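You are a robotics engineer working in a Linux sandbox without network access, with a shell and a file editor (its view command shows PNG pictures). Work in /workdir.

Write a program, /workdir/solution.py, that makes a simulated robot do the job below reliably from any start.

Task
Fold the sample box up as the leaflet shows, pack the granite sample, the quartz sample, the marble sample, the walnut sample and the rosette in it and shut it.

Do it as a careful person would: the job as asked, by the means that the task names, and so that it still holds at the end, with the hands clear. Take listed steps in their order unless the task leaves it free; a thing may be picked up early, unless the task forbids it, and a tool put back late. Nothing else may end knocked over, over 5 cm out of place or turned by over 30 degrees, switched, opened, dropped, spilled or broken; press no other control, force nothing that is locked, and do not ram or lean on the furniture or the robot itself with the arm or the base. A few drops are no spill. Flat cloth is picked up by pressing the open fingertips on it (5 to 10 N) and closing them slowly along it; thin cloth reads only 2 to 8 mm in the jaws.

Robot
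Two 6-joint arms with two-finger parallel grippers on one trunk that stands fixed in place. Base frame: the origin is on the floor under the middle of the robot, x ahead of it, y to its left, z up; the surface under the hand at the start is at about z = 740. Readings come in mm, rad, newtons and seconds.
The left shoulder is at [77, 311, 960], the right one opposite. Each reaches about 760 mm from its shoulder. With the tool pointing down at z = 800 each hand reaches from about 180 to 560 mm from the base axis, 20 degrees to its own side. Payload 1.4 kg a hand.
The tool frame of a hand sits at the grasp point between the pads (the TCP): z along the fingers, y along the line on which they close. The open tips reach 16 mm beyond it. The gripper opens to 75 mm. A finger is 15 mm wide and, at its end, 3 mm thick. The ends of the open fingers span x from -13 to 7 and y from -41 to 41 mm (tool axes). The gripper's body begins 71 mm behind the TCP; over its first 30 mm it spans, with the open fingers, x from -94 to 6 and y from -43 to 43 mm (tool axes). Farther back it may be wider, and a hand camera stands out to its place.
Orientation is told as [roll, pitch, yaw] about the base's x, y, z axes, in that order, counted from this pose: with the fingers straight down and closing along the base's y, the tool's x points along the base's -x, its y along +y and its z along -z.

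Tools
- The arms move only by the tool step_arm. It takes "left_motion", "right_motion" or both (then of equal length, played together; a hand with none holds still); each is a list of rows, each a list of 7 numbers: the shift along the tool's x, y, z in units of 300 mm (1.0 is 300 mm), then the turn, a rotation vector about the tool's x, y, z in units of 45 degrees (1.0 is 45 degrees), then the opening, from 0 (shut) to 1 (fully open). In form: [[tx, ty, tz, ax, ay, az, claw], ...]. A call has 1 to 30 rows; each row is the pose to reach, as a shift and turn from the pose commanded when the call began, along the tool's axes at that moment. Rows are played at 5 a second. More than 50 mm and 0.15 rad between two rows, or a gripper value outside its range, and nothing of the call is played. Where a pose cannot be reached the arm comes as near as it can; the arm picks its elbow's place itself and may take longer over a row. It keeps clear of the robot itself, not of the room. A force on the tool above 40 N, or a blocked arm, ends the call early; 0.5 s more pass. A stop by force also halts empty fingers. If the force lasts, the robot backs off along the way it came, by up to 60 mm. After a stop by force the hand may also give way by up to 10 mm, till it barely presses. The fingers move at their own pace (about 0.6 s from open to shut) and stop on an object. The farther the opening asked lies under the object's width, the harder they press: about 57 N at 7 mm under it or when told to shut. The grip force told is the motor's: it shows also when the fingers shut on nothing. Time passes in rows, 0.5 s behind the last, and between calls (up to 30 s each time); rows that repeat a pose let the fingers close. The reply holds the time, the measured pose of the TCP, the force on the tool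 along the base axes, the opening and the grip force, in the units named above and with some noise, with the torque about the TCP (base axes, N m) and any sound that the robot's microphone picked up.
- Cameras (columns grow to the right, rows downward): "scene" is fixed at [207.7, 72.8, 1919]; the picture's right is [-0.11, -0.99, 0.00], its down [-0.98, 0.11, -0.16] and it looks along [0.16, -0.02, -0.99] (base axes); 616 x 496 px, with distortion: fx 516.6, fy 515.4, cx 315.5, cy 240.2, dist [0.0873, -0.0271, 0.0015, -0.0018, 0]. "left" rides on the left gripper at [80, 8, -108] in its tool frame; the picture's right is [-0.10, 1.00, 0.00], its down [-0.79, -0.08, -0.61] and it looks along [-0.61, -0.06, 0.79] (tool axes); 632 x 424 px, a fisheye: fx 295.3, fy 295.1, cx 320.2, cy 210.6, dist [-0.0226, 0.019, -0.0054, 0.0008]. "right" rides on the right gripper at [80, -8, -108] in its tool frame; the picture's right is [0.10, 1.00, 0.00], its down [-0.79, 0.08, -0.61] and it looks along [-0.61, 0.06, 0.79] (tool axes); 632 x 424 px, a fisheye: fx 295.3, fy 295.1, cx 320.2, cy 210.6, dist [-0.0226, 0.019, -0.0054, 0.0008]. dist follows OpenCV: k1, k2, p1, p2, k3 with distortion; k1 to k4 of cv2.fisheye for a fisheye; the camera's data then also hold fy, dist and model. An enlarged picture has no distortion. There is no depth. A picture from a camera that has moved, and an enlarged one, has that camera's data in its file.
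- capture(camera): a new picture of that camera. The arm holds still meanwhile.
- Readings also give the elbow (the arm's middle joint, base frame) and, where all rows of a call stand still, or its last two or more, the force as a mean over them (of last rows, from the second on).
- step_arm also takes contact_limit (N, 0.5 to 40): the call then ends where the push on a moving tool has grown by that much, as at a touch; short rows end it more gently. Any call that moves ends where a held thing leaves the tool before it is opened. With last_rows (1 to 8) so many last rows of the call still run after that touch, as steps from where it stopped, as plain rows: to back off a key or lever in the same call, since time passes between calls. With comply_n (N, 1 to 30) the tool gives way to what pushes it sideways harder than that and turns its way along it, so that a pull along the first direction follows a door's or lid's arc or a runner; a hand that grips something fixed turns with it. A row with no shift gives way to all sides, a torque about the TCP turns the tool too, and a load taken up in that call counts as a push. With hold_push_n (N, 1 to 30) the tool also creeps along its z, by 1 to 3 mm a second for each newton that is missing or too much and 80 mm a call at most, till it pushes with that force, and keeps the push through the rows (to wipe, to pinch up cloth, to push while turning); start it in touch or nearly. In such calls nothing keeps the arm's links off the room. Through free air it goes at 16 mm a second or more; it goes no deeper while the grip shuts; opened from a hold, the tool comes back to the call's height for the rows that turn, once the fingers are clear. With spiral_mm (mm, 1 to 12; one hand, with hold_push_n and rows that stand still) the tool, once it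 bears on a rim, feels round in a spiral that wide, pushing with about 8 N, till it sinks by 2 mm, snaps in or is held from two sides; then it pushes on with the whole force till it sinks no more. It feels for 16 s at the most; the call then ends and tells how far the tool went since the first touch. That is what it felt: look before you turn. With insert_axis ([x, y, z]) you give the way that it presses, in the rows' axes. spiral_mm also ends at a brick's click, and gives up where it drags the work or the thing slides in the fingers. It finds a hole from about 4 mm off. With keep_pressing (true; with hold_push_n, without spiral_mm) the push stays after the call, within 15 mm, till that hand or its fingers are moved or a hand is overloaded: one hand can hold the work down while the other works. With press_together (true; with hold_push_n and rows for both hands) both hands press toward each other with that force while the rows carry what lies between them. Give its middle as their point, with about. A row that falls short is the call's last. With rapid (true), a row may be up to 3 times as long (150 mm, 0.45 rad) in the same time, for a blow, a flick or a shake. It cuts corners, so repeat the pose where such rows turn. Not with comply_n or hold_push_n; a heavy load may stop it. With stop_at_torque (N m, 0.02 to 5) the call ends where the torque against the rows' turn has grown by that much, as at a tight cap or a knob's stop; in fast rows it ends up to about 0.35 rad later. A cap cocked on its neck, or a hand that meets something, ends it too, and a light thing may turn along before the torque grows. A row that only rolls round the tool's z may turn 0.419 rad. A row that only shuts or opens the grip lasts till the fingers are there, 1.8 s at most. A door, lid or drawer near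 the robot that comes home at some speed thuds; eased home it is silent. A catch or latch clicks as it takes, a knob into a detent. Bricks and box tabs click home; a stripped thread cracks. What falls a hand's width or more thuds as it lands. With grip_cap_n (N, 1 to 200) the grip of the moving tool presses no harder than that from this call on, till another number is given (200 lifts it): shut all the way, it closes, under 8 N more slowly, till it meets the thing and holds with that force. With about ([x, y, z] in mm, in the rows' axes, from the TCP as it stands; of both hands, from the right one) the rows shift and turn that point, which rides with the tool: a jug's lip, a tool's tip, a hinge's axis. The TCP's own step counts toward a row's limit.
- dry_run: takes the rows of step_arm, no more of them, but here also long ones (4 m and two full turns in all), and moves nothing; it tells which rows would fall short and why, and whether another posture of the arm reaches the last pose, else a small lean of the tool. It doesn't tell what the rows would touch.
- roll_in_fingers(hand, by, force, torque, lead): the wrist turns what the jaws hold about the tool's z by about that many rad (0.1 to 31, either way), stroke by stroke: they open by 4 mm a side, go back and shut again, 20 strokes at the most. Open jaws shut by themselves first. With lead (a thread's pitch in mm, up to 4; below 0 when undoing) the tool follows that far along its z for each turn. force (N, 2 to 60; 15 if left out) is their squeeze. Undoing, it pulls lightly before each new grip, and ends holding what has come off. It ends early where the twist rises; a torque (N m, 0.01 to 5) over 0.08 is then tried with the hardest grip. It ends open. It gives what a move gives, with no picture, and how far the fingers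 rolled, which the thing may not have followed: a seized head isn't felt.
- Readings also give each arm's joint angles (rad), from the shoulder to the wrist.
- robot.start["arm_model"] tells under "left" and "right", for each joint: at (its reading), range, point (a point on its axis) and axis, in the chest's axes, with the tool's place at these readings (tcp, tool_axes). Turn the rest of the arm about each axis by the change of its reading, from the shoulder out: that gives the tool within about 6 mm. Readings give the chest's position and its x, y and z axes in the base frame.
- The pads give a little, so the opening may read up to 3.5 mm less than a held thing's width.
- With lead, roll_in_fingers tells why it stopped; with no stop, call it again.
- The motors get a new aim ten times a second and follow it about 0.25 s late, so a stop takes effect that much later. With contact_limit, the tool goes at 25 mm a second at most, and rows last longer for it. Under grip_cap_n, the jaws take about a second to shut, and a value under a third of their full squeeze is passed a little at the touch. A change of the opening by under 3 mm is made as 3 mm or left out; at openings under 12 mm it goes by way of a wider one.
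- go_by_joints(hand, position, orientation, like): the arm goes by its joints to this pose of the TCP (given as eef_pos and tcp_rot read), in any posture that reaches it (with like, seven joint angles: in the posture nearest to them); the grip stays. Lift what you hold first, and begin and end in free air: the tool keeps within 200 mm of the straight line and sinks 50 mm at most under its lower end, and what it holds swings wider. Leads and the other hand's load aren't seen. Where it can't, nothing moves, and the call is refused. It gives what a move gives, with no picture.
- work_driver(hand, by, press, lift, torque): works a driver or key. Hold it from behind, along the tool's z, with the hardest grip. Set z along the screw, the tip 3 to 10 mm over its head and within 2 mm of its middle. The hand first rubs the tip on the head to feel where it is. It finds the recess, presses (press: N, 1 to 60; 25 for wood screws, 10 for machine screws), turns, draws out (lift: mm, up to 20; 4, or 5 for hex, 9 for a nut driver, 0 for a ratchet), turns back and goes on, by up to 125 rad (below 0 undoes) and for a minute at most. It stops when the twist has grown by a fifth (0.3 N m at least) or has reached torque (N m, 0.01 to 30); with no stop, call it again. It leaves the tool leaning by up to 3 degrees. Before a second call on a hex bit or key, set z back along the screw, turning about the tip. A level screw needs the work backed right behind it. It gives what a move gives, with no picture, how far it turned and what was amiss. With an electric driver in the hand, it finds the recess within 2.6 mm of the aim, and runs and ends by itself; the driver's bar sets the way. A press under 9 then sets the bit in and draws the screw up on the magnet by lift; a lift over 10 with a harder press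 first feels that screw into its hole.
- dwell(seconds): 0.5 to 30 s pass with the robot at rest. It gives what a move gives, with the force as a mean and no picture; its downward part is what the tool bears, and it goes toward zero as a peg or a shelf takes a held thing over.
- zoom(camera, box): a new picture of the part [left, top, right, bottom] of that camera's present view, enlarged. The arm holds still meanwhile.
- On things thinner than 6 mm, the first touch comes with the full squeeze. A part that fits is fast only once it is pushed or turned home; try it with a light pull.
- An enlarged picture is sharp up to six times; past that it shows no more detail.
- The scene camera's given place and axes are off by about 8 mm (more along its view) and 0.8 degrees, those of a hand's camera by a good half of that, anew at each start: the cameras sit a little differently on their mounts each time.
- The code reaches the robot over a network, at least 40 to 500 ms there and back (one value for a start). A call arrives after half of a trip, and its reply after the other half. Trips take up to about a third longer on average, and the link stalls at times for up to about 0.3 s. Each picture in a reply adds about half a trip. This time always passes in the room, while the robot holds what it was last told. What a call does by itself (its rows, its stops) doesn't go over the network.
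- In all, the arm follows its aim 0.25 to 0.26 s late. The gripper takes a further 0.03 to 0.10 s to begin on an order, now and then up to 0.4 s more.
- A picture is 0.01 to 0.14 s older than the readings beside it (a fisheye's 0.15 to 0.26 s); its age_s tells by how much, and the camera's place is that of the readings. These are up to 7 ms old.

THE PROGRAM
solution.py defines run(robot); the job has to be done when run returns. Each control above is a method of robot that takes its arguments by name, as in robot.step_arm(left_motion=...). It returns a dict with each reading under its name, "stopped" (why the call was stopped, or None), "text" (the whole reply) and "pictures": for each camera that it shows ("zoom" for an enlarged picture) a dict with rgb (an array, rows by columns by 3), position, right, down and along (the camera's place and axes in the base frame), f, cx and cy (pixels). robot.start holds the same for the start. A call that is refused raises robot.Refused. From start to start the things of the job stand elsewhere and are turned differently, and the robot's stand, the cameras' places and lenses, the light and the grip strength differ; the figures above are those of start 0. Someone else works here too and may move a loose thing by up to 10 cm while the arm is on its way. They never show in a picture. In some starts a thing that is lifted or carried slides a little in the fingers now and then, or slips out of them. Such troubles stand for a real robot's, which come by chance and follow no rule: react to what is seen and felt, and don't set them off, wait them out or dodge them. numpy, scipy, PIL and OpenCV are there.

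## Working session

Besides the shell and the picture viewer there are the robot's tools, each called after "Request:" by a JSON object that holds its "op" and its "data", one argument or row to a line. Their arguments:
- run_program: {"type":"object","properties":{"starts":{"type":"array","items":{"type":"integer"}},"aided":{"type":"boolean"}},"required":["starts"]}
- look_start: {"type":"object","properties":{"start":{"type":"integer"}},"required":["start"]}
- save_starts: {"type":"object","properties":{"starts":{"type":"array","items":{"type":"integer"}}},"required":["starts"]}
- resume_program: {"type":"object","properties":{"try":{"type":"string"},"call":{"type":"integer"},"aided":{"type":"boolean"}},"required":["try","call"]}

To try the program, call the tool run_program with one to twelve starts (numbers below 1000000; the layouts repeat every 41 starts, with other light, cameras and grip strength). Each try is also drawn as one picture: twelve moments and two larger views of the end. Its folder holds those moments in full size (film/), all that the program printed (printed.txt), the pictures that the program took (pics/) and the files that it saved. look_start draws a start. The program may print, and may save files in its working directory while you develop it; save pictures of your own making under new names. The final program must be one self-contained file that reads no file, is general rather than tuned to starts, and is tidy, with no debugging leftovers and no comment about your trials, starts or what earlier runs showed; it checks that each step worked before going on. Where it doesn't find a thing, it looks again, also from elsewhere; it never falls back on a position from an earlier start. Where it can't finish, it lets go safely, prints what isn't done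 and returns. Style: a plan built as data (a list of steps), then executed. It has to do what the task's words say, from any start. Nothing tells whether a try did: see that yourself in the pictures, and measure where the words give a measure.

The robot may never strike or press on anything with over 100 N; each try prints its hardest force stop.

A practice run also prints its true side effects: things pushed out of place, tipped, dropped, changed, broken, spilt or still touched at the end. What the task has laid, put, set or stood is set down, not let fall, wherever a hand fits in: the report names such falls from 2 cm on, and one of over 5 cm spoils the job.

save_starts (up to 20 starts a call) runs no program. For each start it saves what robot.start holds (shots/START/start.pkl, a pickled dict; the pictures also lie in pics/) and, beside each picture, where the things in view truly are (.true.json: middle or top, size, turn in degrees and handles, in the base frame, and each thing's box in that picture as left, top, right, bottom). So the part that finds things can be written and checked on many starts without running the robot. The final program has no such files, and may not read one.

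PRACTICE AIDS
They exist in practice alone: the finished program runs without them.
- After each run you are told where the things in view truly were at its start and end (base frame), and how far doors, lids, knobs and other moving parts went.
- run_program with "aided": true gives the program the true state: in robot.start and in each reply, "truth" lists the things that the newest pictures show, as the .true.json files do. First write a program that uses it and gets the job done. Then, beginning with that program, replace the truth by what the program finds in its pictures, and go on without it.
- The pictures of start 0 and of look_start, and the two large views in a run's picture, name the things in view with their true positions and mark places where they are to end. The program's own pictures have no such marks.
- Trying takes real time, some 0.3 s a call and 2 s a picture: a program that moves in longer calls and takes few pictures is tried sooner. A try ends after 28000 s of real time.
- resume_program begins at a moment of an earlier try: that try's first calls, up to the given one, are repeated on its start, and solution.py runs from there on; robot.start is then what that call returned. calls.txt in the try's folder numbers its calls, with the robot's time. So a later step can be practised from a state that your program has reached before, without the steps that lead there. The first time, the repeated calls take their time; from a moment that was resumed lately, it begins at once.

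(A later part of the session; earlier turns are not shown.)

```bash
cd /workdir && cat src/f_room.py
```

```text
# -------------------------------------------------------------------- room
# Room is counted in mm; a degree that a joint has left counts as two.

HAND_BALLS = np.array([(-44, 0, -105, 48), (85, 0, -120, 26), (40, 0, -112, 26), (-15, 0, -35, 24), (-62, 0, -52, 32),
                       (-85, 52, -70, 22), (-85, -52, -70, 22), (-5, 48, -62, 22), (-5, -48, -62, 22)], float)
BALL_RADII = np.r_[HAND_BALLS[:, 3], 44, 46, 53, 40, 45, 68]
CHEST = vec(-60, -410, 845), vec(172, 410, 918)
LEAFLET = vec(0, -210, -150), vec(297, 210, 0)    # in its own frame: x up the board, z out of its face
SAMPLE_RADIUS = 40.0
TIGHT, ROOMY = 3.0, 25.0
HOME = vec(400, -30, 225)                         # where both hands reach the box best: x, y, yaw


def balls(hand, q):
    """The middles of balls that cover the hand and the forearm."""
    points, axes = joint_axes(hand, q)
    elbow, wrist, knuckle = (points[..., i, :] for i in (2, 3, 4))
    links = [knuckle - 56 * axes[..., 4, :], knuckle, wrist + (knuckle - wrist) / 6] + [wrist + k * (elbow - wrist) for k in (0.33, 0.6, 0.9)]
    return np.concatenate([tool_at(hand, q).spread(HAND_BALLS[:, :3]), np.stack(links, -2)], -2)


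def outside(points, low, high):
    d = np.maximum(low - points, points - high)
    return norm(np.maximum(d, 0)) + np.minimum(d.max(-1), 0)


def through(eye, points, low, high):
    """Whether the lines of sight to these points pass through a block."""
    ray = points - eye + 1e-6
    a, b = (low - eye) / ray, (high - eye) / ray
    first, last = np.minimum(a, b).max(-1), np.maximum(a, b).min(-1)
    return (first < last) & (first < 1) & (last > 0)


def apart(a, b):
    """The gap between two arms' balls."""
    return (norm(a[..., :, None, :] - b[..., None, :, :]) - BALL_RADII[:, None] - BALL_RADII).min((-1, -2))


def off_hand(points, gap):
    """How far points, given in the tool's frame, lie from the hand."""
    x, y, z = points[..., 0], np.abs(points[..., 1]), points[..., 2]
    flare, thick = np.interp(z, (-52, -35, 16), (-98, -57, -6)), np.interp(z, (-55, -12, 16), (25, 8, 3))
    finger = np.max([x - 6, 0.7 * (flare - x), z - 16, -71 - z, gap / 2 - y, y - gap / 2 - thick], 0)
    wrist = np.maximum(np.hypot(x + 44, y) - 40, np.abs(z + 160) - 60)
    return np.min([finger, wrist, outside(points, vec(-94, -43, -101), vec(6, 43, -71)),
                   outside(points, vec(0, -32, -130), vec(102, 32, -92))], 0)


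class Choice:
    """The kinds of one stroke, with the room that each has among the panels at these sets of angles."""

    def __init__(self, strokes, *states):
        self.strokes, self.first = strokes, strokes[0]
        keys = [s.keys() for s in strokes]
        self.poses = Pose.stack([Pose.stack([k.pose for k in way]) for way in keys])
        self.pushes = np.array([[k.wrench(k.pose) for k in way] for way in keys]).reshape(len(keys), -1, 2, 3)
        self.gaps = np.array([[k.gap or 0.0 for k in way] for way in keys])
        self.cost = np.array([s.cost for s in strokes])
        card = {}
        for touches in {s.touches for s in strokes}:
            points = np.concatenate([np.zeros((0, 3))] + [card_points(angles, touches) for angles in states])
            card[touches] = np.r_[points[points[:, 2] > 6], [(0, 0, -999)]]
        camera = self.poses.spread(np.array([(102, y, -92) for y in (-32, 32)]))[..., 2].min((1, 2))
        self.clear = np.minimum(2 * camera - 10, [10 + 3 * off_hand(self.poses[i].inv().spread(card[s.touches]), self.gaps[i, :, None]).min()
                                                  for i, s in enumerate(strokes)])


class Act:
    """A stroke of one hand and what the other hand does meanwhile."""

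    def __init__(self, angles, main, *helping):
        moved = {**angles, **main[0].moves}
        self.choices = [Choice(main, angles)] + [Choice(strokes, angles, moved) for strokes in helping]


class Cast:
    """A hand for an act, and which kind of each of its strokes to take."""

    def __init__(self, score=-99.0, room=-99.0, hand=None, picks=()):
        self.score, self.room, self.hand, self.picks = score, room, hand, picks


class Scene:
    """What is known of the table and the things on it."""

    def __init__(self, arms):
        self.arms = arms
        self.corners = self.edge = self.leaflet = self.box = None    # the table's corners, and its near edge
        self.angles = dict.fromkeys(PANELS, 0.0)
        self.samples, self.packed = {}, {}    # poses on the table, and in the frame of the box

    def off_furniture(self, points):
        return np.minimum(outside(points, *CHEST), outside(self.leaflet.inv() @ points, *LEAFLET) if self.leaflet else 999)

    def behind_leaflet(self, eye, points):
        board = self.leaflet.inv()
        return through(board @ eye, board @ points, LEAFLET[0] * (1, 1, 0) - 8, LEAFLET[1] + 8)

    def off_samples(self, points, without=()):
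        """The level distance from the samples on the table, for points that are low enough to meet them."""
        gaps = [norm(points[..., :2] - place.p[:2]) - SAMPLE_RADIUS for name, place in self.samples.items() if name not in without]
        return np.where(points[..., 2] < TABLE_Z + 35, np.min(gaps + [np.full(points.shape[:-1], 999.0)], 0), 999.0)

    def box_room(self, boxes):
        points = boxes.spread(card_points(self.angles)[::3])
        return np.minimum(np.min([self.off_furniture(points), self.off_samples(points), points[..., 0] - 125], (0, -1)),
                          -outside(boxes.p[..., :2], *self.corners) - 45)

    def aims(self, hand, poses, pushes):
        """The joint angles that are commanded for the tool to exert these wrenches at these poses."""
        q = joints_for(hand, poses)
        return q - self.arms[hand].offset + GIVE * joint_torques(hand, q, pushes.reshape(q.shape))

    def swept(self, choice, hand, box, picks):
        """The arm's balls at each key, both where it is and where it aims."""
        poses = box @ choice.poses[picks]
        return balls(hand, np.stack([joints_for(hand, poses), self.aims(hand, poses, choice.pushes[picks] @ box.R.T)], -2))

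    def arm_room(self, hand, q):
        return np.minimum(2 * joint_room(q - self.arms[hand].offset), (self.off_furniture(balls(hand, q)) - BALL_RADII).min(-1))

    def room(self, choice, hand, frames, on_box=True):
        """The room of each kind of a stroke (rows) in each of the frames (columns)."""
        room = np.full((len(choice.strokes), len(frames.p)), -50.0)
        for i in np.flatnonzero(choice.clear > 0) if hand in choice.first.hands else ():
            poses = frames[:, None] @ choice.poses[i]
            q = joints_for(hand, poses)
            room[i] = 2 * joint_room(q).min(1)
            near = room[i] > 0
            if not near.any():
                continue
            poses, q = poses[near], q[near]
            loaded = self.aims(hand, poses, choice.pushes[i] @ np.swapaxes(frames.R[near, None], -1, -2))
            rooms = [self.arm_room(hand, q), 2 * joint_room(loaded) + 6,
                     choice.first.farthest + 20 - norm((poses.p - SHOULDER[hand])[..., :2])]
            if on_box:
                rooms += [np.where(poses.p[..., 2] < TABLE_Z + 30, poses.p[..., 0] - self.edge - choice.gaps[i] / 2, 99),
                          self.off_samples(poses.p) - choice.gaps[i] / 2 + 15]
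            room[i, near] = np.minimum(np.min(rooms, (0, 2)), choice.clear[i])
        return np.minimum(room, ROOMY)

    def promise(self, act, boxes):
        """The best score that the act's main stroke has with the box at each of these poses."""
        main = act.choices[0]
        return np.max([np.where(r > TIGHT, r - main.cost[:, None], -50) for r in (self.room(main, h, boxes) for h in HANDS)], (0, 1))

    def cast(self, act, box, on_box=True):
        best, main = Cast(), act.choices[0]
        for hand in HANDS:
            other, room = OTHER[hand], self.room(main, hand, box[None], on_box)[:, 0]
            order = [i for i in np.argsort(main.cost - room)[:8] if room[i] > 0]
            helping = []
            for choice in act.choices[1:] if order else ():
                own = self.room(choice, other, box[None])[:, 0]
                able = np.flatnonzero(own >= min(own.max(), 0.1))
                helping.append((able, own[able], choice.cost[able], self.swept(choice, other, box, able)))
            for i in order:
                body, picks, least, cost = self.swept(main, hand, box, i), [i], room[i], main.cost[i]
                for (able, own, costs, others), keys in zip(helping, main.first.beside) if least - cost > best.score else ():
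                    own = np.minimum(np.minimum(own, least), apart(others[:, :, None], body[keys]).min((1, 2, 3)) - 4)
                    j = np.argmax(np.where(own > TIGHT, own - costs / 2, own - 50))
                    picks, least, cost = picks + [able[j]], own[j], cost + costs[j] / 2
                score = least - cost - 30 * (least < TIGHT)
                if score > best.score and len(picks) == len(act.choices):
                    best = Cast(score, least, hand, picks)
        return best

    def sample_room(self, name, points):
        """How far a sample at these points would lie from everything else."""
        card = self.box @ card_points(self.angles)
        card = norm(points[..., None, :2] - card[card[:, 2] < TABLE_Z + 60, :2]).min(-1)
        return np.min([self.off_samples(points, (name,)), self.off_furniture(points + 20 * UP), card, -outside(points[..., :2], *self.corners)], 0) - SAMPLE_RADIUS

    def whereabouts(self):
        return {**self.samples, **{name: self.box @ place for name, place in self.packed.items()}}

    def sample_rooms(self, name, strokes, hand):
        """The room that each of these strokes has on a sample."""
        choice, places = Choice(strokes), self.whereabouts()
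        room = self.room(choice, hand, places[name][None], False)[:, 0]
        things = np.concatenate([self.box @ card_points(self.angles, ["floor"])] + [p @ sample_points(n) for n, p in places.items() if n != name])
        for i in np.flatnonzero(room > 0):
            room[i] = min(room[i], 3 * off_hand((places[name] @ choice.poses[i]).inv().spread(things), choice.gaps[i, :, None]).min())
        return room

    def stowed(self, name):
        """Whether a sample lies in the box, out of the way of the wings and the flap."""
        return name in self.packed and outside((self.packed[name] @ sample_points(name))[:, :2], *HOLD).max() < 1

    def place_for(self, name):
        """The spot in the box nearest to a sample's own place that leaves room round it; on another sample if there is none."""
        half, others = vec(*SAMPLES[name][:2]) / 2, {n: p for n, p in self.packed.items() if n != name}
        spots = np.array(list(product(range(-64, 65, 2), range(-44, 45, 2))), float)
        room = -outside(spots, HOLD[0] + half, HOLD[1] - half) + 2
        reach = half + 5 * (np.array(["x", "y"]) == PLACES[name][2])
        for other, place in others.items():
            room = np.minimum(room, outside((place @ sample_points(other))[:, :2] - spots[:, None], -reach, reach).min(1))
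        if room.max() < 1:
            lowest = min(others.values(), key=lambda place: place.p[2] + norm(place.p[:2]) / 20)
            return Pose((*np.clip(lowest.p[:2], HOLD[0] + half + 4, HOLD[1] - half - 4), lowest.p[2] + 20))
        merit = np.minimum(room, 7) - 99 * (room < 1) - norm(spots - PLACES[name][:2]) / 4
        return Pose((*spots[merit.argmax()], CARD))

    def grips(self, name):
        """The best way to take a sample and to set it down in the box, or None."""
        takes, puts = Take.kinds(name), Put.kinds(name, self.place_for(name))
        rooms = zip(takes, self.sample_rooms(name, takes, "left")), zip(puts, self.room(Choice(puts, self.angles), "left", self.box[None])[:, 0])
        pairs = [(min(a, 15) + min(b, 15) - take.cost, take, put) for (take, a), (put, b) in product(*rooms)
                 if take.tilt == put.tilt and a > TIGHT and b > 0]
        return max(pairs, key=lambda pair: pair[0])[1:] if pairs else None

    def berth(self, name, boxes):
        """How far the box keeps from a sample on the table at each of these poses."""
        return norm(boxes.spread(card_points(self.angles)[::3])[..., :2] - self.samples[name].p[:2]).min(-1) - SAMPLE_RADIUS

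    def sliding(self, name, least_y):
        """The hand and the slide that bring a sample nearest to where it is handy and beyond `least_y`, or None."""
        def awkward(p):
            reach = norm((p - SHOULDER["left"])[..., :2])
            return np.maximum(np.abs(reach - 370) - 80, 0) + np.maximum(310 - p[..., 0], 0) + np.maximum(least_y - p[..., 1], 0)

        place, slides = self.samples[name], Slide.kinds(name)
        ways = place.p + np.array([place.R @ s.way * s.length for s in slides])[:, None] * np.linspace(0.2, 1, 5)[:, None]
        free = self.sample_room(name, ways).min(1) > min(0, self.sample_room(name, place.p) - 1)
        gain = awkward(place.p) - awkward(ways[:, -1]) - [s.cost for s in slides]
        able = np.flatnonzero(free & (gain > 0))
        options = [(gain[i] + min(room, 15), hand, slides[i]) for hand in HANDS if len(able)
                   for i, room in zip(able, self.sample_rooms(name, [slides[i] for i in able], hand)) if room > TIGHT]
        return max(options, key=lambda option: option[0])[1:] if options else None

    def handles(self):
        """The grips for carrying; a side that is set upright would press the back wall down with its ear."""
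        upright = (0,) if self.angles["back wall"] > 12 else (78, 92)
        return [s for side in SIDES for s in Pinch.kinds(side + " side", self.angles, upright)]

    def carrying(self, act, wishes, berths):
        """How to carry the box to where the act, and if it can be the wished ones, have room, and the samples that
        are named in `berths` have so much round them: [(hand, handle, poses)]."""
        here = vec(*self.box.p[:2], self.box.yaw())
        cells = np.stack(np.meshgrid(30.0 * np.arange(-11, 12), 35.0 * np.arange(-12, 13), 15.0 * np.arange(24), indexing="ij"), -1) + here
        boxes, start = on_table(*np.moveaxis(cells, -1, 0)), (11, 12, 0)
        free = (np.abs(cells[..., 0] - 420) < 200) & (np.abs(cells[..., 1] + 50) < 330)
        free[[0, -1]] = free[:, [0, -1]] = False
        free[free] = self.box_room(boxes[free]) > min(12, self.box_room(self.box) - 1)
        free[start] = True
        handles = Choice(self.handles(), self.angles)
        handles.clear[[s.rest < 45 for s in handles.strokes]] = -1
        able = np.zeros((1 + 2 * len(handles.strokes), *free.shape), bool)
        able[0] = free
        able[1:, free] = np.concatenate([self.room(handles, h, boxes[free]) for h in HANDS]) > 8
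        node = np.full(able.shape, -1)
        node[able] = np.arange(able.sum())
        held = able.copy()
        held[0] = False
        links = [(np.broadcast_to(node[0], able.shape)[held], node[held], 4 + np.r_[0, handles.cost, handles.cost][np.nonzero(held)[0]] / 8)]
        for step in list(product((-1, 0, 1), repeat=3))[:13]:
            beside = np.roll(node, step, (1, 2, 3))
            both = held & (beside >= 0)
            links.append((node[both], beside[both], np.full(both.sum(), 0.25 * norm(step))))
        a, b, length = (np.concatenate(column) for column in zip(*links))
        graph = csr_matrix((length, (a, b)), (able.sum(),) * 2)
        effort, before = csgraph.dijkstra(graph, False, node[0][start], return_predecessors=True)
        ends = np.flatnonzero(np.isfinite(effort[:free.sum()]))
        places, away = boxes[free][ends], cells[free][ends] - HOME
        bonus = np.minimum(self.box_room(places), 35) / 6 - effort[ends] - norm(away[:, :2]) / 80 - np.abs(wrap(away[:, 2])) / 30
        bonus += sum(np.minimum(self.berth(name, places) - least, 0) for name, least in berths.items())
        acts, weights = [act] + wishes, [1.0] + [0.7 ** k / 2 for k in range(len(wishes))]
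        promise = [self.promise(a, places) for a in acts]
        bound = bonus + promise[0] + sum(w * np.maximum(p, -5) for w, p in zip(weights[1:], promise[1:]))
        best, end = -np.inf, None
        for k in np.argsort(-bound)[:250]:
            if bound[k] <= best or promise[0][k] < -40:
                break
            total = bound[k]
            for a, w, p in zip(acts, weights, promise):
                if total > best and len(a.choices) > 1 and p[k] > -40:
                    cast, floor = self.cast(a, places[k]), -np.inf if a is act else -5
                    total += w * (max(cast.score if cast.room > TIGHT else -np.inf, floor) - max(p[k], floor))
            if total > best:
                best, end = total, ends[k]
        if end is None:
            return None
        path, spots = [], np.argwhere(able)
        while end >= 0:
            path, end = [spots[end]] + path, before[end]
        count = len(handles.strokes)
        return [(HANDS[(layer - 1) // count], (layer - 1) % count, [boxes[tuple(s[1:])] for s in run])
                for layer, run in groupby(path, lambda s: s[0]) if layer]
```

```bash
cd /workdir && cat src/h_watch.py; cat lg.sh dt.sh mv.sh
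```

```text
# ------------------------------------------------- moving about and looking

def tilted(x, y, z, pitch, roll, spin):
    return Pose((x, y, z), rx(roll) @ ry(-pitch) @ rz(spin) @ TOOL_DOWN)


PARK = {"left": tilted(235, 480, 960, 0, 0, -50), "right": tilted(235, -480, 960, 0, 0, 50)}
OVERVIEWS = [[("right", tilted(250, -240, 1040, 10, 0, 0)), ("right", tilted(250, -160, 1080, 10, 15, -45)),
              ("left", tilted(250, 240, 1080, 20, 0, -45)), ("left", tilted(250, 0, 1080, 30, 0, 45))],
             [("left", tilted(250, 80, 1080, 10, -15, -45)), ("left", tilted(300, 200, 1040, 5, 0, 0)),
              ("right", tilted(250, -80, 1080, 10, 15, 90)), ("right", tilted(350, -80, 1080, 10, 15, 90))]]
POSE_DOUBT = vec(4, 4, 1.2, 1.5, 0.35, 0.35)
WANTED = np.r_[1.2, 1.2, 0.4, 3, 1, 1, np.full(len(JOINTED), 3.0)]    # the doubt that a good look leaves
SLIM = 15.0                                                            # an opening at which the fingers hide little


def differ(a, b):
    """How far the corners of the box lie apart at two poses."""
    return norm(a.p - b.p) + 2 * abs(wrap(a.yaw() - b.yaw()))


class Watch:
    """Takes the hands through free air and keeps the scene up to date."""

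    def __init__(self, robot):
        self.body = Body(robot)
        self.arms = self.body.arms
        self.scene = Scene(self.arms)
        self.shape = BoxShape(self.scene)
        self.lenses = {h: View(robot.start["pictures"][h]) for h in HANDS}
        self.doubt = np.full(len(JOINTED), 0.3)
        self.dice = np.random.default_rng(0)

    def way_room(self, hand, stops, gap, laden):
        """The room along a way by the joints, beyond what its two ends have."""
        scene, other = self.scene, self.arms[OTHER[hand]]
        stops = np.clip(stops, LOWEST + 1, HIGHEST - 1)
        q = np.concatenate([np.linspace(a, b, 10) for a, b in zip(stops, stops[1:])]) + self.arms[hand].offset
        tools, body = tool_at(hand, q), balls(hand, q)
        rooms = [apart(body, balls(other.name, other.q + other.offset)), (scene.off_furniture(body) - BALL_RADII).min(-1),
                 tools.p[:, 2] - TABLE_Z - 40]
        if scene.box:
            card = tools.inv().spread(scene.box @ card_points(scene.angles))
            rooms.append(off_hand(card, 50 if laden else gap).min(-1))
            if laden:
                rooms.append(outside(card, vec(-42, -30, -10), vec(42, 30, 22)).min(-1))
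        rooms = np.array(rooms)
        return (rooms - np.minimum(rooms[:, [0, -1]].min(1) - 3, 20)[:, None]).min()

    def travel(self, hand, goal, gap=None, laden=False):
        """Takes a hand through free air; tells whether it got there."""
        arm = self.arms[hand]
        gap = arm.gap if gap is None else gap
        start, end = arm.q_goal, arm.solve(goal)
        ways = [[end]]
        for height in (870, 930, 1000, 1080):
            first, last = (arm.solve(p.shifted(UP * max(0, height - p.p[2]))) for p in (arm.goal, goal))
            ways += [[first, last, end], [first, arm.solve(PARK[hand].shifted(UP * max(0, height - 960))), last, end]]
        ways = ways[:1] + ways[1::2] + ways[2::2]
        rooms = [self.way_room(hand, [start] + way, gap, laden) for way in ways]
        stop = self.body.move({hand: self.body.swing(hand, ways[np.argmax(np.minimum(rooms, 0))], gap) + [To(rows=2)]}, rapid=not laden)
        if not stop and (arm.in_doubt or norm(arm.pose.p - arm.goal.p) > 12):
            self.body.wait(0.6)
            arm.recover_aim()
            stop = self.body.move({hand: [To(goal, gap, rows=2)]})
        return not stop and norm(arm.pose.p - arm.goal.p) < 12

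    def park(self, *hands):
        for hand in hands or HANDS:
            for _ in range(3):
                if norm(self.arms[hand].goal.p - PARK[hand].p) > 20:
                    self.travel(hand, PARK[hand])

    def look(self, hand):
        return Sight(self.body.robot.capture(camera=hand)["pictures"][hand], self.arms[hand], self.arms[OTHER[hand]])

    def look_from(self, hand, pose, gap=SLIM):
        self.travel(hand, pose, gap)
        self.body.wait(0.5)
        return self.look(hand)

    def tour(self, views, gap=SLIM):
        sights = []
        for hand, pose in views:
            self.park(OTHER[hand])
            sights.append(self.look_from(hand, pose, gap))
        return sights

    def viewpoints(self, hand, target, near, far):
        """Poses, drawn by lot, at which a hand has room and its camera has a point in view."""
        arm, other, u = self.arms[hand], self.arms[OTHER[hand]], self.dice.uniform(-1, 1, (6, 6000))
        R = rx(42 * u[0]) @ ry(42 * u[1]) @ rz(180 * u[2]) @ TOOL_DOWN
        rays = unit(np.c_[0.12 * u[3] - 0.32, 0.4 * u[4], np.ones(len(R))]) * np.interp(u[5], (-1, 1), (near, far))[:, None]
        tools = Pose(target, R) @ Pose(-rays - arm.mount.p)
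        q = joints_for(hand, tools)
        fit = np.flatnonzero((self.scene.arm_room(hand, q) > 10) & (tools.p[:, 2] > TABLE_Z + 90))[:400]
        tools, body, card = tools[fit], balls(hand, q[fit]), self.scene.box @ card_points(self.scene.angles)[::4]
        room = np.min([apart(body, balls(other.name, other.q + other.offset)), off_hand(tools.inv().spread(card), SLIM).min(-1),
                       (norm(body[:, :, None] - card).min(-1) - BALL_RADII).min(-1)], 0)
        return tools[np.flatnonzero(room > 25)[:250]]

    def view_from(self, hand, tools, gap):
        """The box's edge points as the camera would have them at these poses: their weights and the ways out."""
        arm, lens = self.arms[hand], self.lenses[hand]
        cameras = tools @ arm.mount
        points, _, out, kind = self.shape.outline(np.tile(box_state(self.scene), (len(tools.p), 1)), cameras.p, 2)
        seen = sample(past_gripper(lens, arm.mount, gap), lens.project(points, cameras[:, None])) * ~through(cameras.p[:, None], points, *CHEST)
        return seen * WEIGHT[kind] ** 2 / (2 + (norm(points - cameras.p[:, None]) / 280) ** 2), out

    # The first look round

    def survey(self):
        """Finds the blank, the leaflet, the table and the samples, and calibrates the arms on the blank."""
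        scene = self.scene
        for views in OVERVIEWS * 2:
            sights = self.tour(views, OPEN)
            scene.box, shots = find_blank(sights)
            if not shots:
                continue
            scene.leaflet = find_leaflet(sights, [s.clear_of(self.shape.hides) for s in sights])
            close = [sight for hand in HANDS for sight in self.tour(self.calibration_views(hand))]
            fits = [(sight.arm.name, sight.q, *fit_blank(sight, scene.box)) for sight in close]
            good = [fit[:4] for fit in fits if fit[4] > 60]
            scene.box, misses = calibrate(self.arms, shots + good, scene.box)
            if len(good) > 0.7 * len(close) and np.percentile(misses, 80) < 8:
                break
        else:
            raise Trouble("the flat box is not to be made out")
        for sight in sights + close:
            sight.place()
        scene.box = on_table(*scene.box.p[:2], scene.box.yaw())
        scene.leaflet = find_leaflet(sights, [s.clear_of(self.shape.hides) for s in sights])
        scene.corners = map_table(sights + close, [s.clear_of(self.shape.hides, scene.behind_leaflet) for s in sights + close])
        scene.edge = scene.corners[0][0]
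        self.hunt(sights + close)

    def calibration_views(self, hand):
        """Views of the blank from postures that differ as much as they can."""
        self.park(OTHER[hand])
        tools = self.viewpoints(hand, self.scene.box @ vec(0, 40, 0), 230, 420)
        weight = self.view_from(hand, tools, SLIM)[0].sum(1)
        tools = tools[weight > 0.7 * np.percentile(weight, 90)]
        q, picks = joints_for(hand, tools), [0]
        spaced = q / (q.std(0) + 8)
        for _ in range(8):
            picks.append(norm(spaced[:, None] - spaced[picks]).min(1).argmax())
        return [(hand, tools[i]) for i in sorted(set(picks[1:]), key=lambda i: q[i, 5])]

    # Following the box

    def vantage(self, hand, doubt, used):
        """The pose from which a hand's camera would tell most of what is in doubt, and how much doubt it would leave."""
        arm, state = self.arms[hand], box_state(self.scene)
        moved = self.shape.outline(state + np.r_[[0 * state], 0.01 * np.eye(len(state))], self.scene.box @ vec(9, 9, 900), 2)[0]
        shifts = np.clip((moved[1:] - moved[0]) / 0.01, -6, 6)
        share = (norm(shifts) * (doubt / WANTED)[:, None])[6:].sum(0) + 1e-6
        tools = self.viewpoints(hand, (np.average(moved[0], 0, share) + moved[0].mean(0)) / 2, 250, 430)
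        if not len(tools.p):
            return np.inf, hand, next(pose for h, pose in OVERVIEWS[len(used) % 2] if h == hand)
        weight, out = self.view_from(hand, tools, SLIM)
        J = np.einsum("knj,hnj->hnk", shifts, out)
        left = np.diagonal(np.linalg.inv(np.swapaxes(J * weight[..., None], 1, 2) @ J + np.diag(doubt ** -2.0)), 0, 1, 2)
        cost = (left / WANTED ** 2).sum(1) - weight.sum(1) / 20 + np.abs(joints_for(hand, tools) - arm.q_goal).sum(1) / 500
        cost += sum(3 * np.exp(-(norm((tools @ arm.mount.p) - sight.pose.p) / 110) ** 2) for sight in used)
        return cost.min(), hand, tools[cost.argmin()]

    def adopt(self, state, left):
        self.scene.box, self.doubt = on_table(*state[:3]), left[6:]
        self.scene.angles.update({name: angle if angle > 1.5 or name == "lid" else 0.0 for name, angle in zip(JOINTED, state[6:])})
        if latched(self.scene.angles):
            self.scene.angles.update(LATCHED)

    def guess(self, outcome):
        """The state that the box has if the work has left these angles, and the doubt about it."""
        angles = {**self.scene.angles, **outcome}
        creep = np.array([25 if name in outcome else 3 if abs(angles[name]) > 3 else 0.8 for name in JOINTED])
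        doubt = np.minimum(np.hypot(self.doubt, creep), np.where(creep > 3, 25, 5.9))
        doubt[[latched(angles) and name in LATCHED for name in JOINTED]] = 0.3
        return np.r_[state_of(self.scene.box), [angles[name] for name in JOINTED]], np.r_[POSE_DOUBT * (2, 2, 2, 1, 1, 1), doubt]

    def inspect(self, hand, *outcomes, alone=True):
        """Finds the box again after it was worked on. Each outcome has angles that the work may have left;
        the first is the one that takes most room."""
        outcomes, sights = outcomes or ({},), []
        if alone:
            self.park(OTHER[hand])
        guesses = [self.guess(outcome) for outcome in outcomes]
        self.scene.angles.update(outcomes[0])
        left, needed = guesses[0][1], [0, 1, 2] + [6 + JOINTED.index(name) for name in outcomes[0]]
        for attempt in range(6):
            _, hand, pose = min((self.vantage(h, left, sights) for h in (HANDS if alone and attempt else [hand])), key=lambda v: v[0])
            if alone:
                self.park(OTHER[hand])
            sights.append(self.look_from(hand, pose))
            if len(sights) < min(len(outcomes), 2):
                continue
            state, left, share, _ = max((follow_box(sights[-2:], self.shape, *guess, True) for guess in guesses), key=lambda fit: fit[3])
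            if share < 0.55:
                wider = np.r_[30, 30, 8, POSE_DOUBT[3:], np.full(len(JOINTED), 4.0 * attempt)]
                guesses = [(prior, np.maximum(doubt, wider)) for prior, doubt in guesses]
                left = guesses[0][1]
                continue
            self.adopt(state, left)
            if (left[needed] < 1.7 * WANTED[needed]).all() or attempt > 1:
                return sights
        raise Trouble("the box is not to be made out")

    def glance(self, sight):
        """Sets the box's pose right by a look from near by; tells whether it was about where it was thought to be."""
        state, _, share, _ = follow_box([sight], self.shape, box_state(self.scene), np.r_[POSE_DOUBT, np.clip(self.doubt, 0.5, 3)], False)
        if share > 0.5:
            self.scene.box = on_table(*state[:3])
        return share > 0.5

    # Following the samples

    def hunt(self, sights=()):
        """Looks the table over for the samples that are not packed."""
        scene, sights = self.scene, list(sights)
        names = [name for name in SAMPLES if name not in scene.packed]
        for views in [[]] * bool(sights) + OVERVIEWS:
            sights += self.tour(views)
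            masks = [sight.clear_of(self.shape.hides, scene.behind_leaflet) for sight in sights]
            scene.samples = find_samples(sights, masks, scene.corners, names, self.shape.hides)
            if len(scene.samples) == len(names):
                return

    def spot(self, sights, name, place, far=16, turn=15):
        """The pose of a sample that is thought to lie near a place, or None."""
        others = [(self.scene.box @ p).p[:2] for n, p in self.scene.packed.items() if n != name and place.p[2] < TABLE_Z + 10]
        shape = BlockShape(name, self.shape.hides, Pose(UP * (place.p[2] - TABLE_Z)))
        state, score, share = fit_block(sights, shape, state_of(place), far, turn, others)
        return on_table(*state[:3]).shifted(shape.frame.p) if share > 0.4 and score > 3 else None
#!/bin/bash
# lg.sh RUN FROMSTEP [N]
sed -n "/\] step $2 /,\$p" runs/$1/log.txt | grep -v 'glance . ok' | sed 's/inspect/I/; s/ sample//g; s/ t=-1//; s/  */ /g' | cut -c1-190 | head -${3:-60}
#!/bin/bash
# dt.sh RUN A B keys : moves with the truth notes that follow them
python3 - "$@" <<'P'
import sys, re
run, a, b = sys.argv[1], int(sys.argv[2]), int(sys.argv[3]); keys = sys.argv[4].split(',') if len(sys.argv) > 4 else None
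T = {}
for l in open('/workdir/runs/%s/log.txt' % run):
    m = re.match(r'\s+#(\d+) [lr] .*?: (.*)', l)
    if m: T[int(m[1]) - 1] = ' '.join(w for w in m[2].split() if not keys or w.split('=')[0] in keys)
for l in open('/workdir/runs/%s/moves.txt' % run):
    n = int(l.split()[0])
    if a <= n <= b:
        l = re.sub(r'-?\d+\.\d*', lambda m: '%d' % round(float(m[0])), l.strip()); l = re.sub(r' +', ' ', l).replace('[ ', '[').replace(' ]', ']').replace(' tip', '').replace(' goal ', '>').replace(' w 0/0', '')
        print(re.sub(r' g \d+', '', l)[:90], '|', T.get(n, ''))
P
#!/bin/bash
awk -v a=$2 -v b=$3 '$1>=a && $1<=b' runs/$1/moves.txt | sed 's/  */ /g; s/\[ /[/g; s/\.[0-9]*\([] ]\)/\1/g' | cut -c1-130
```

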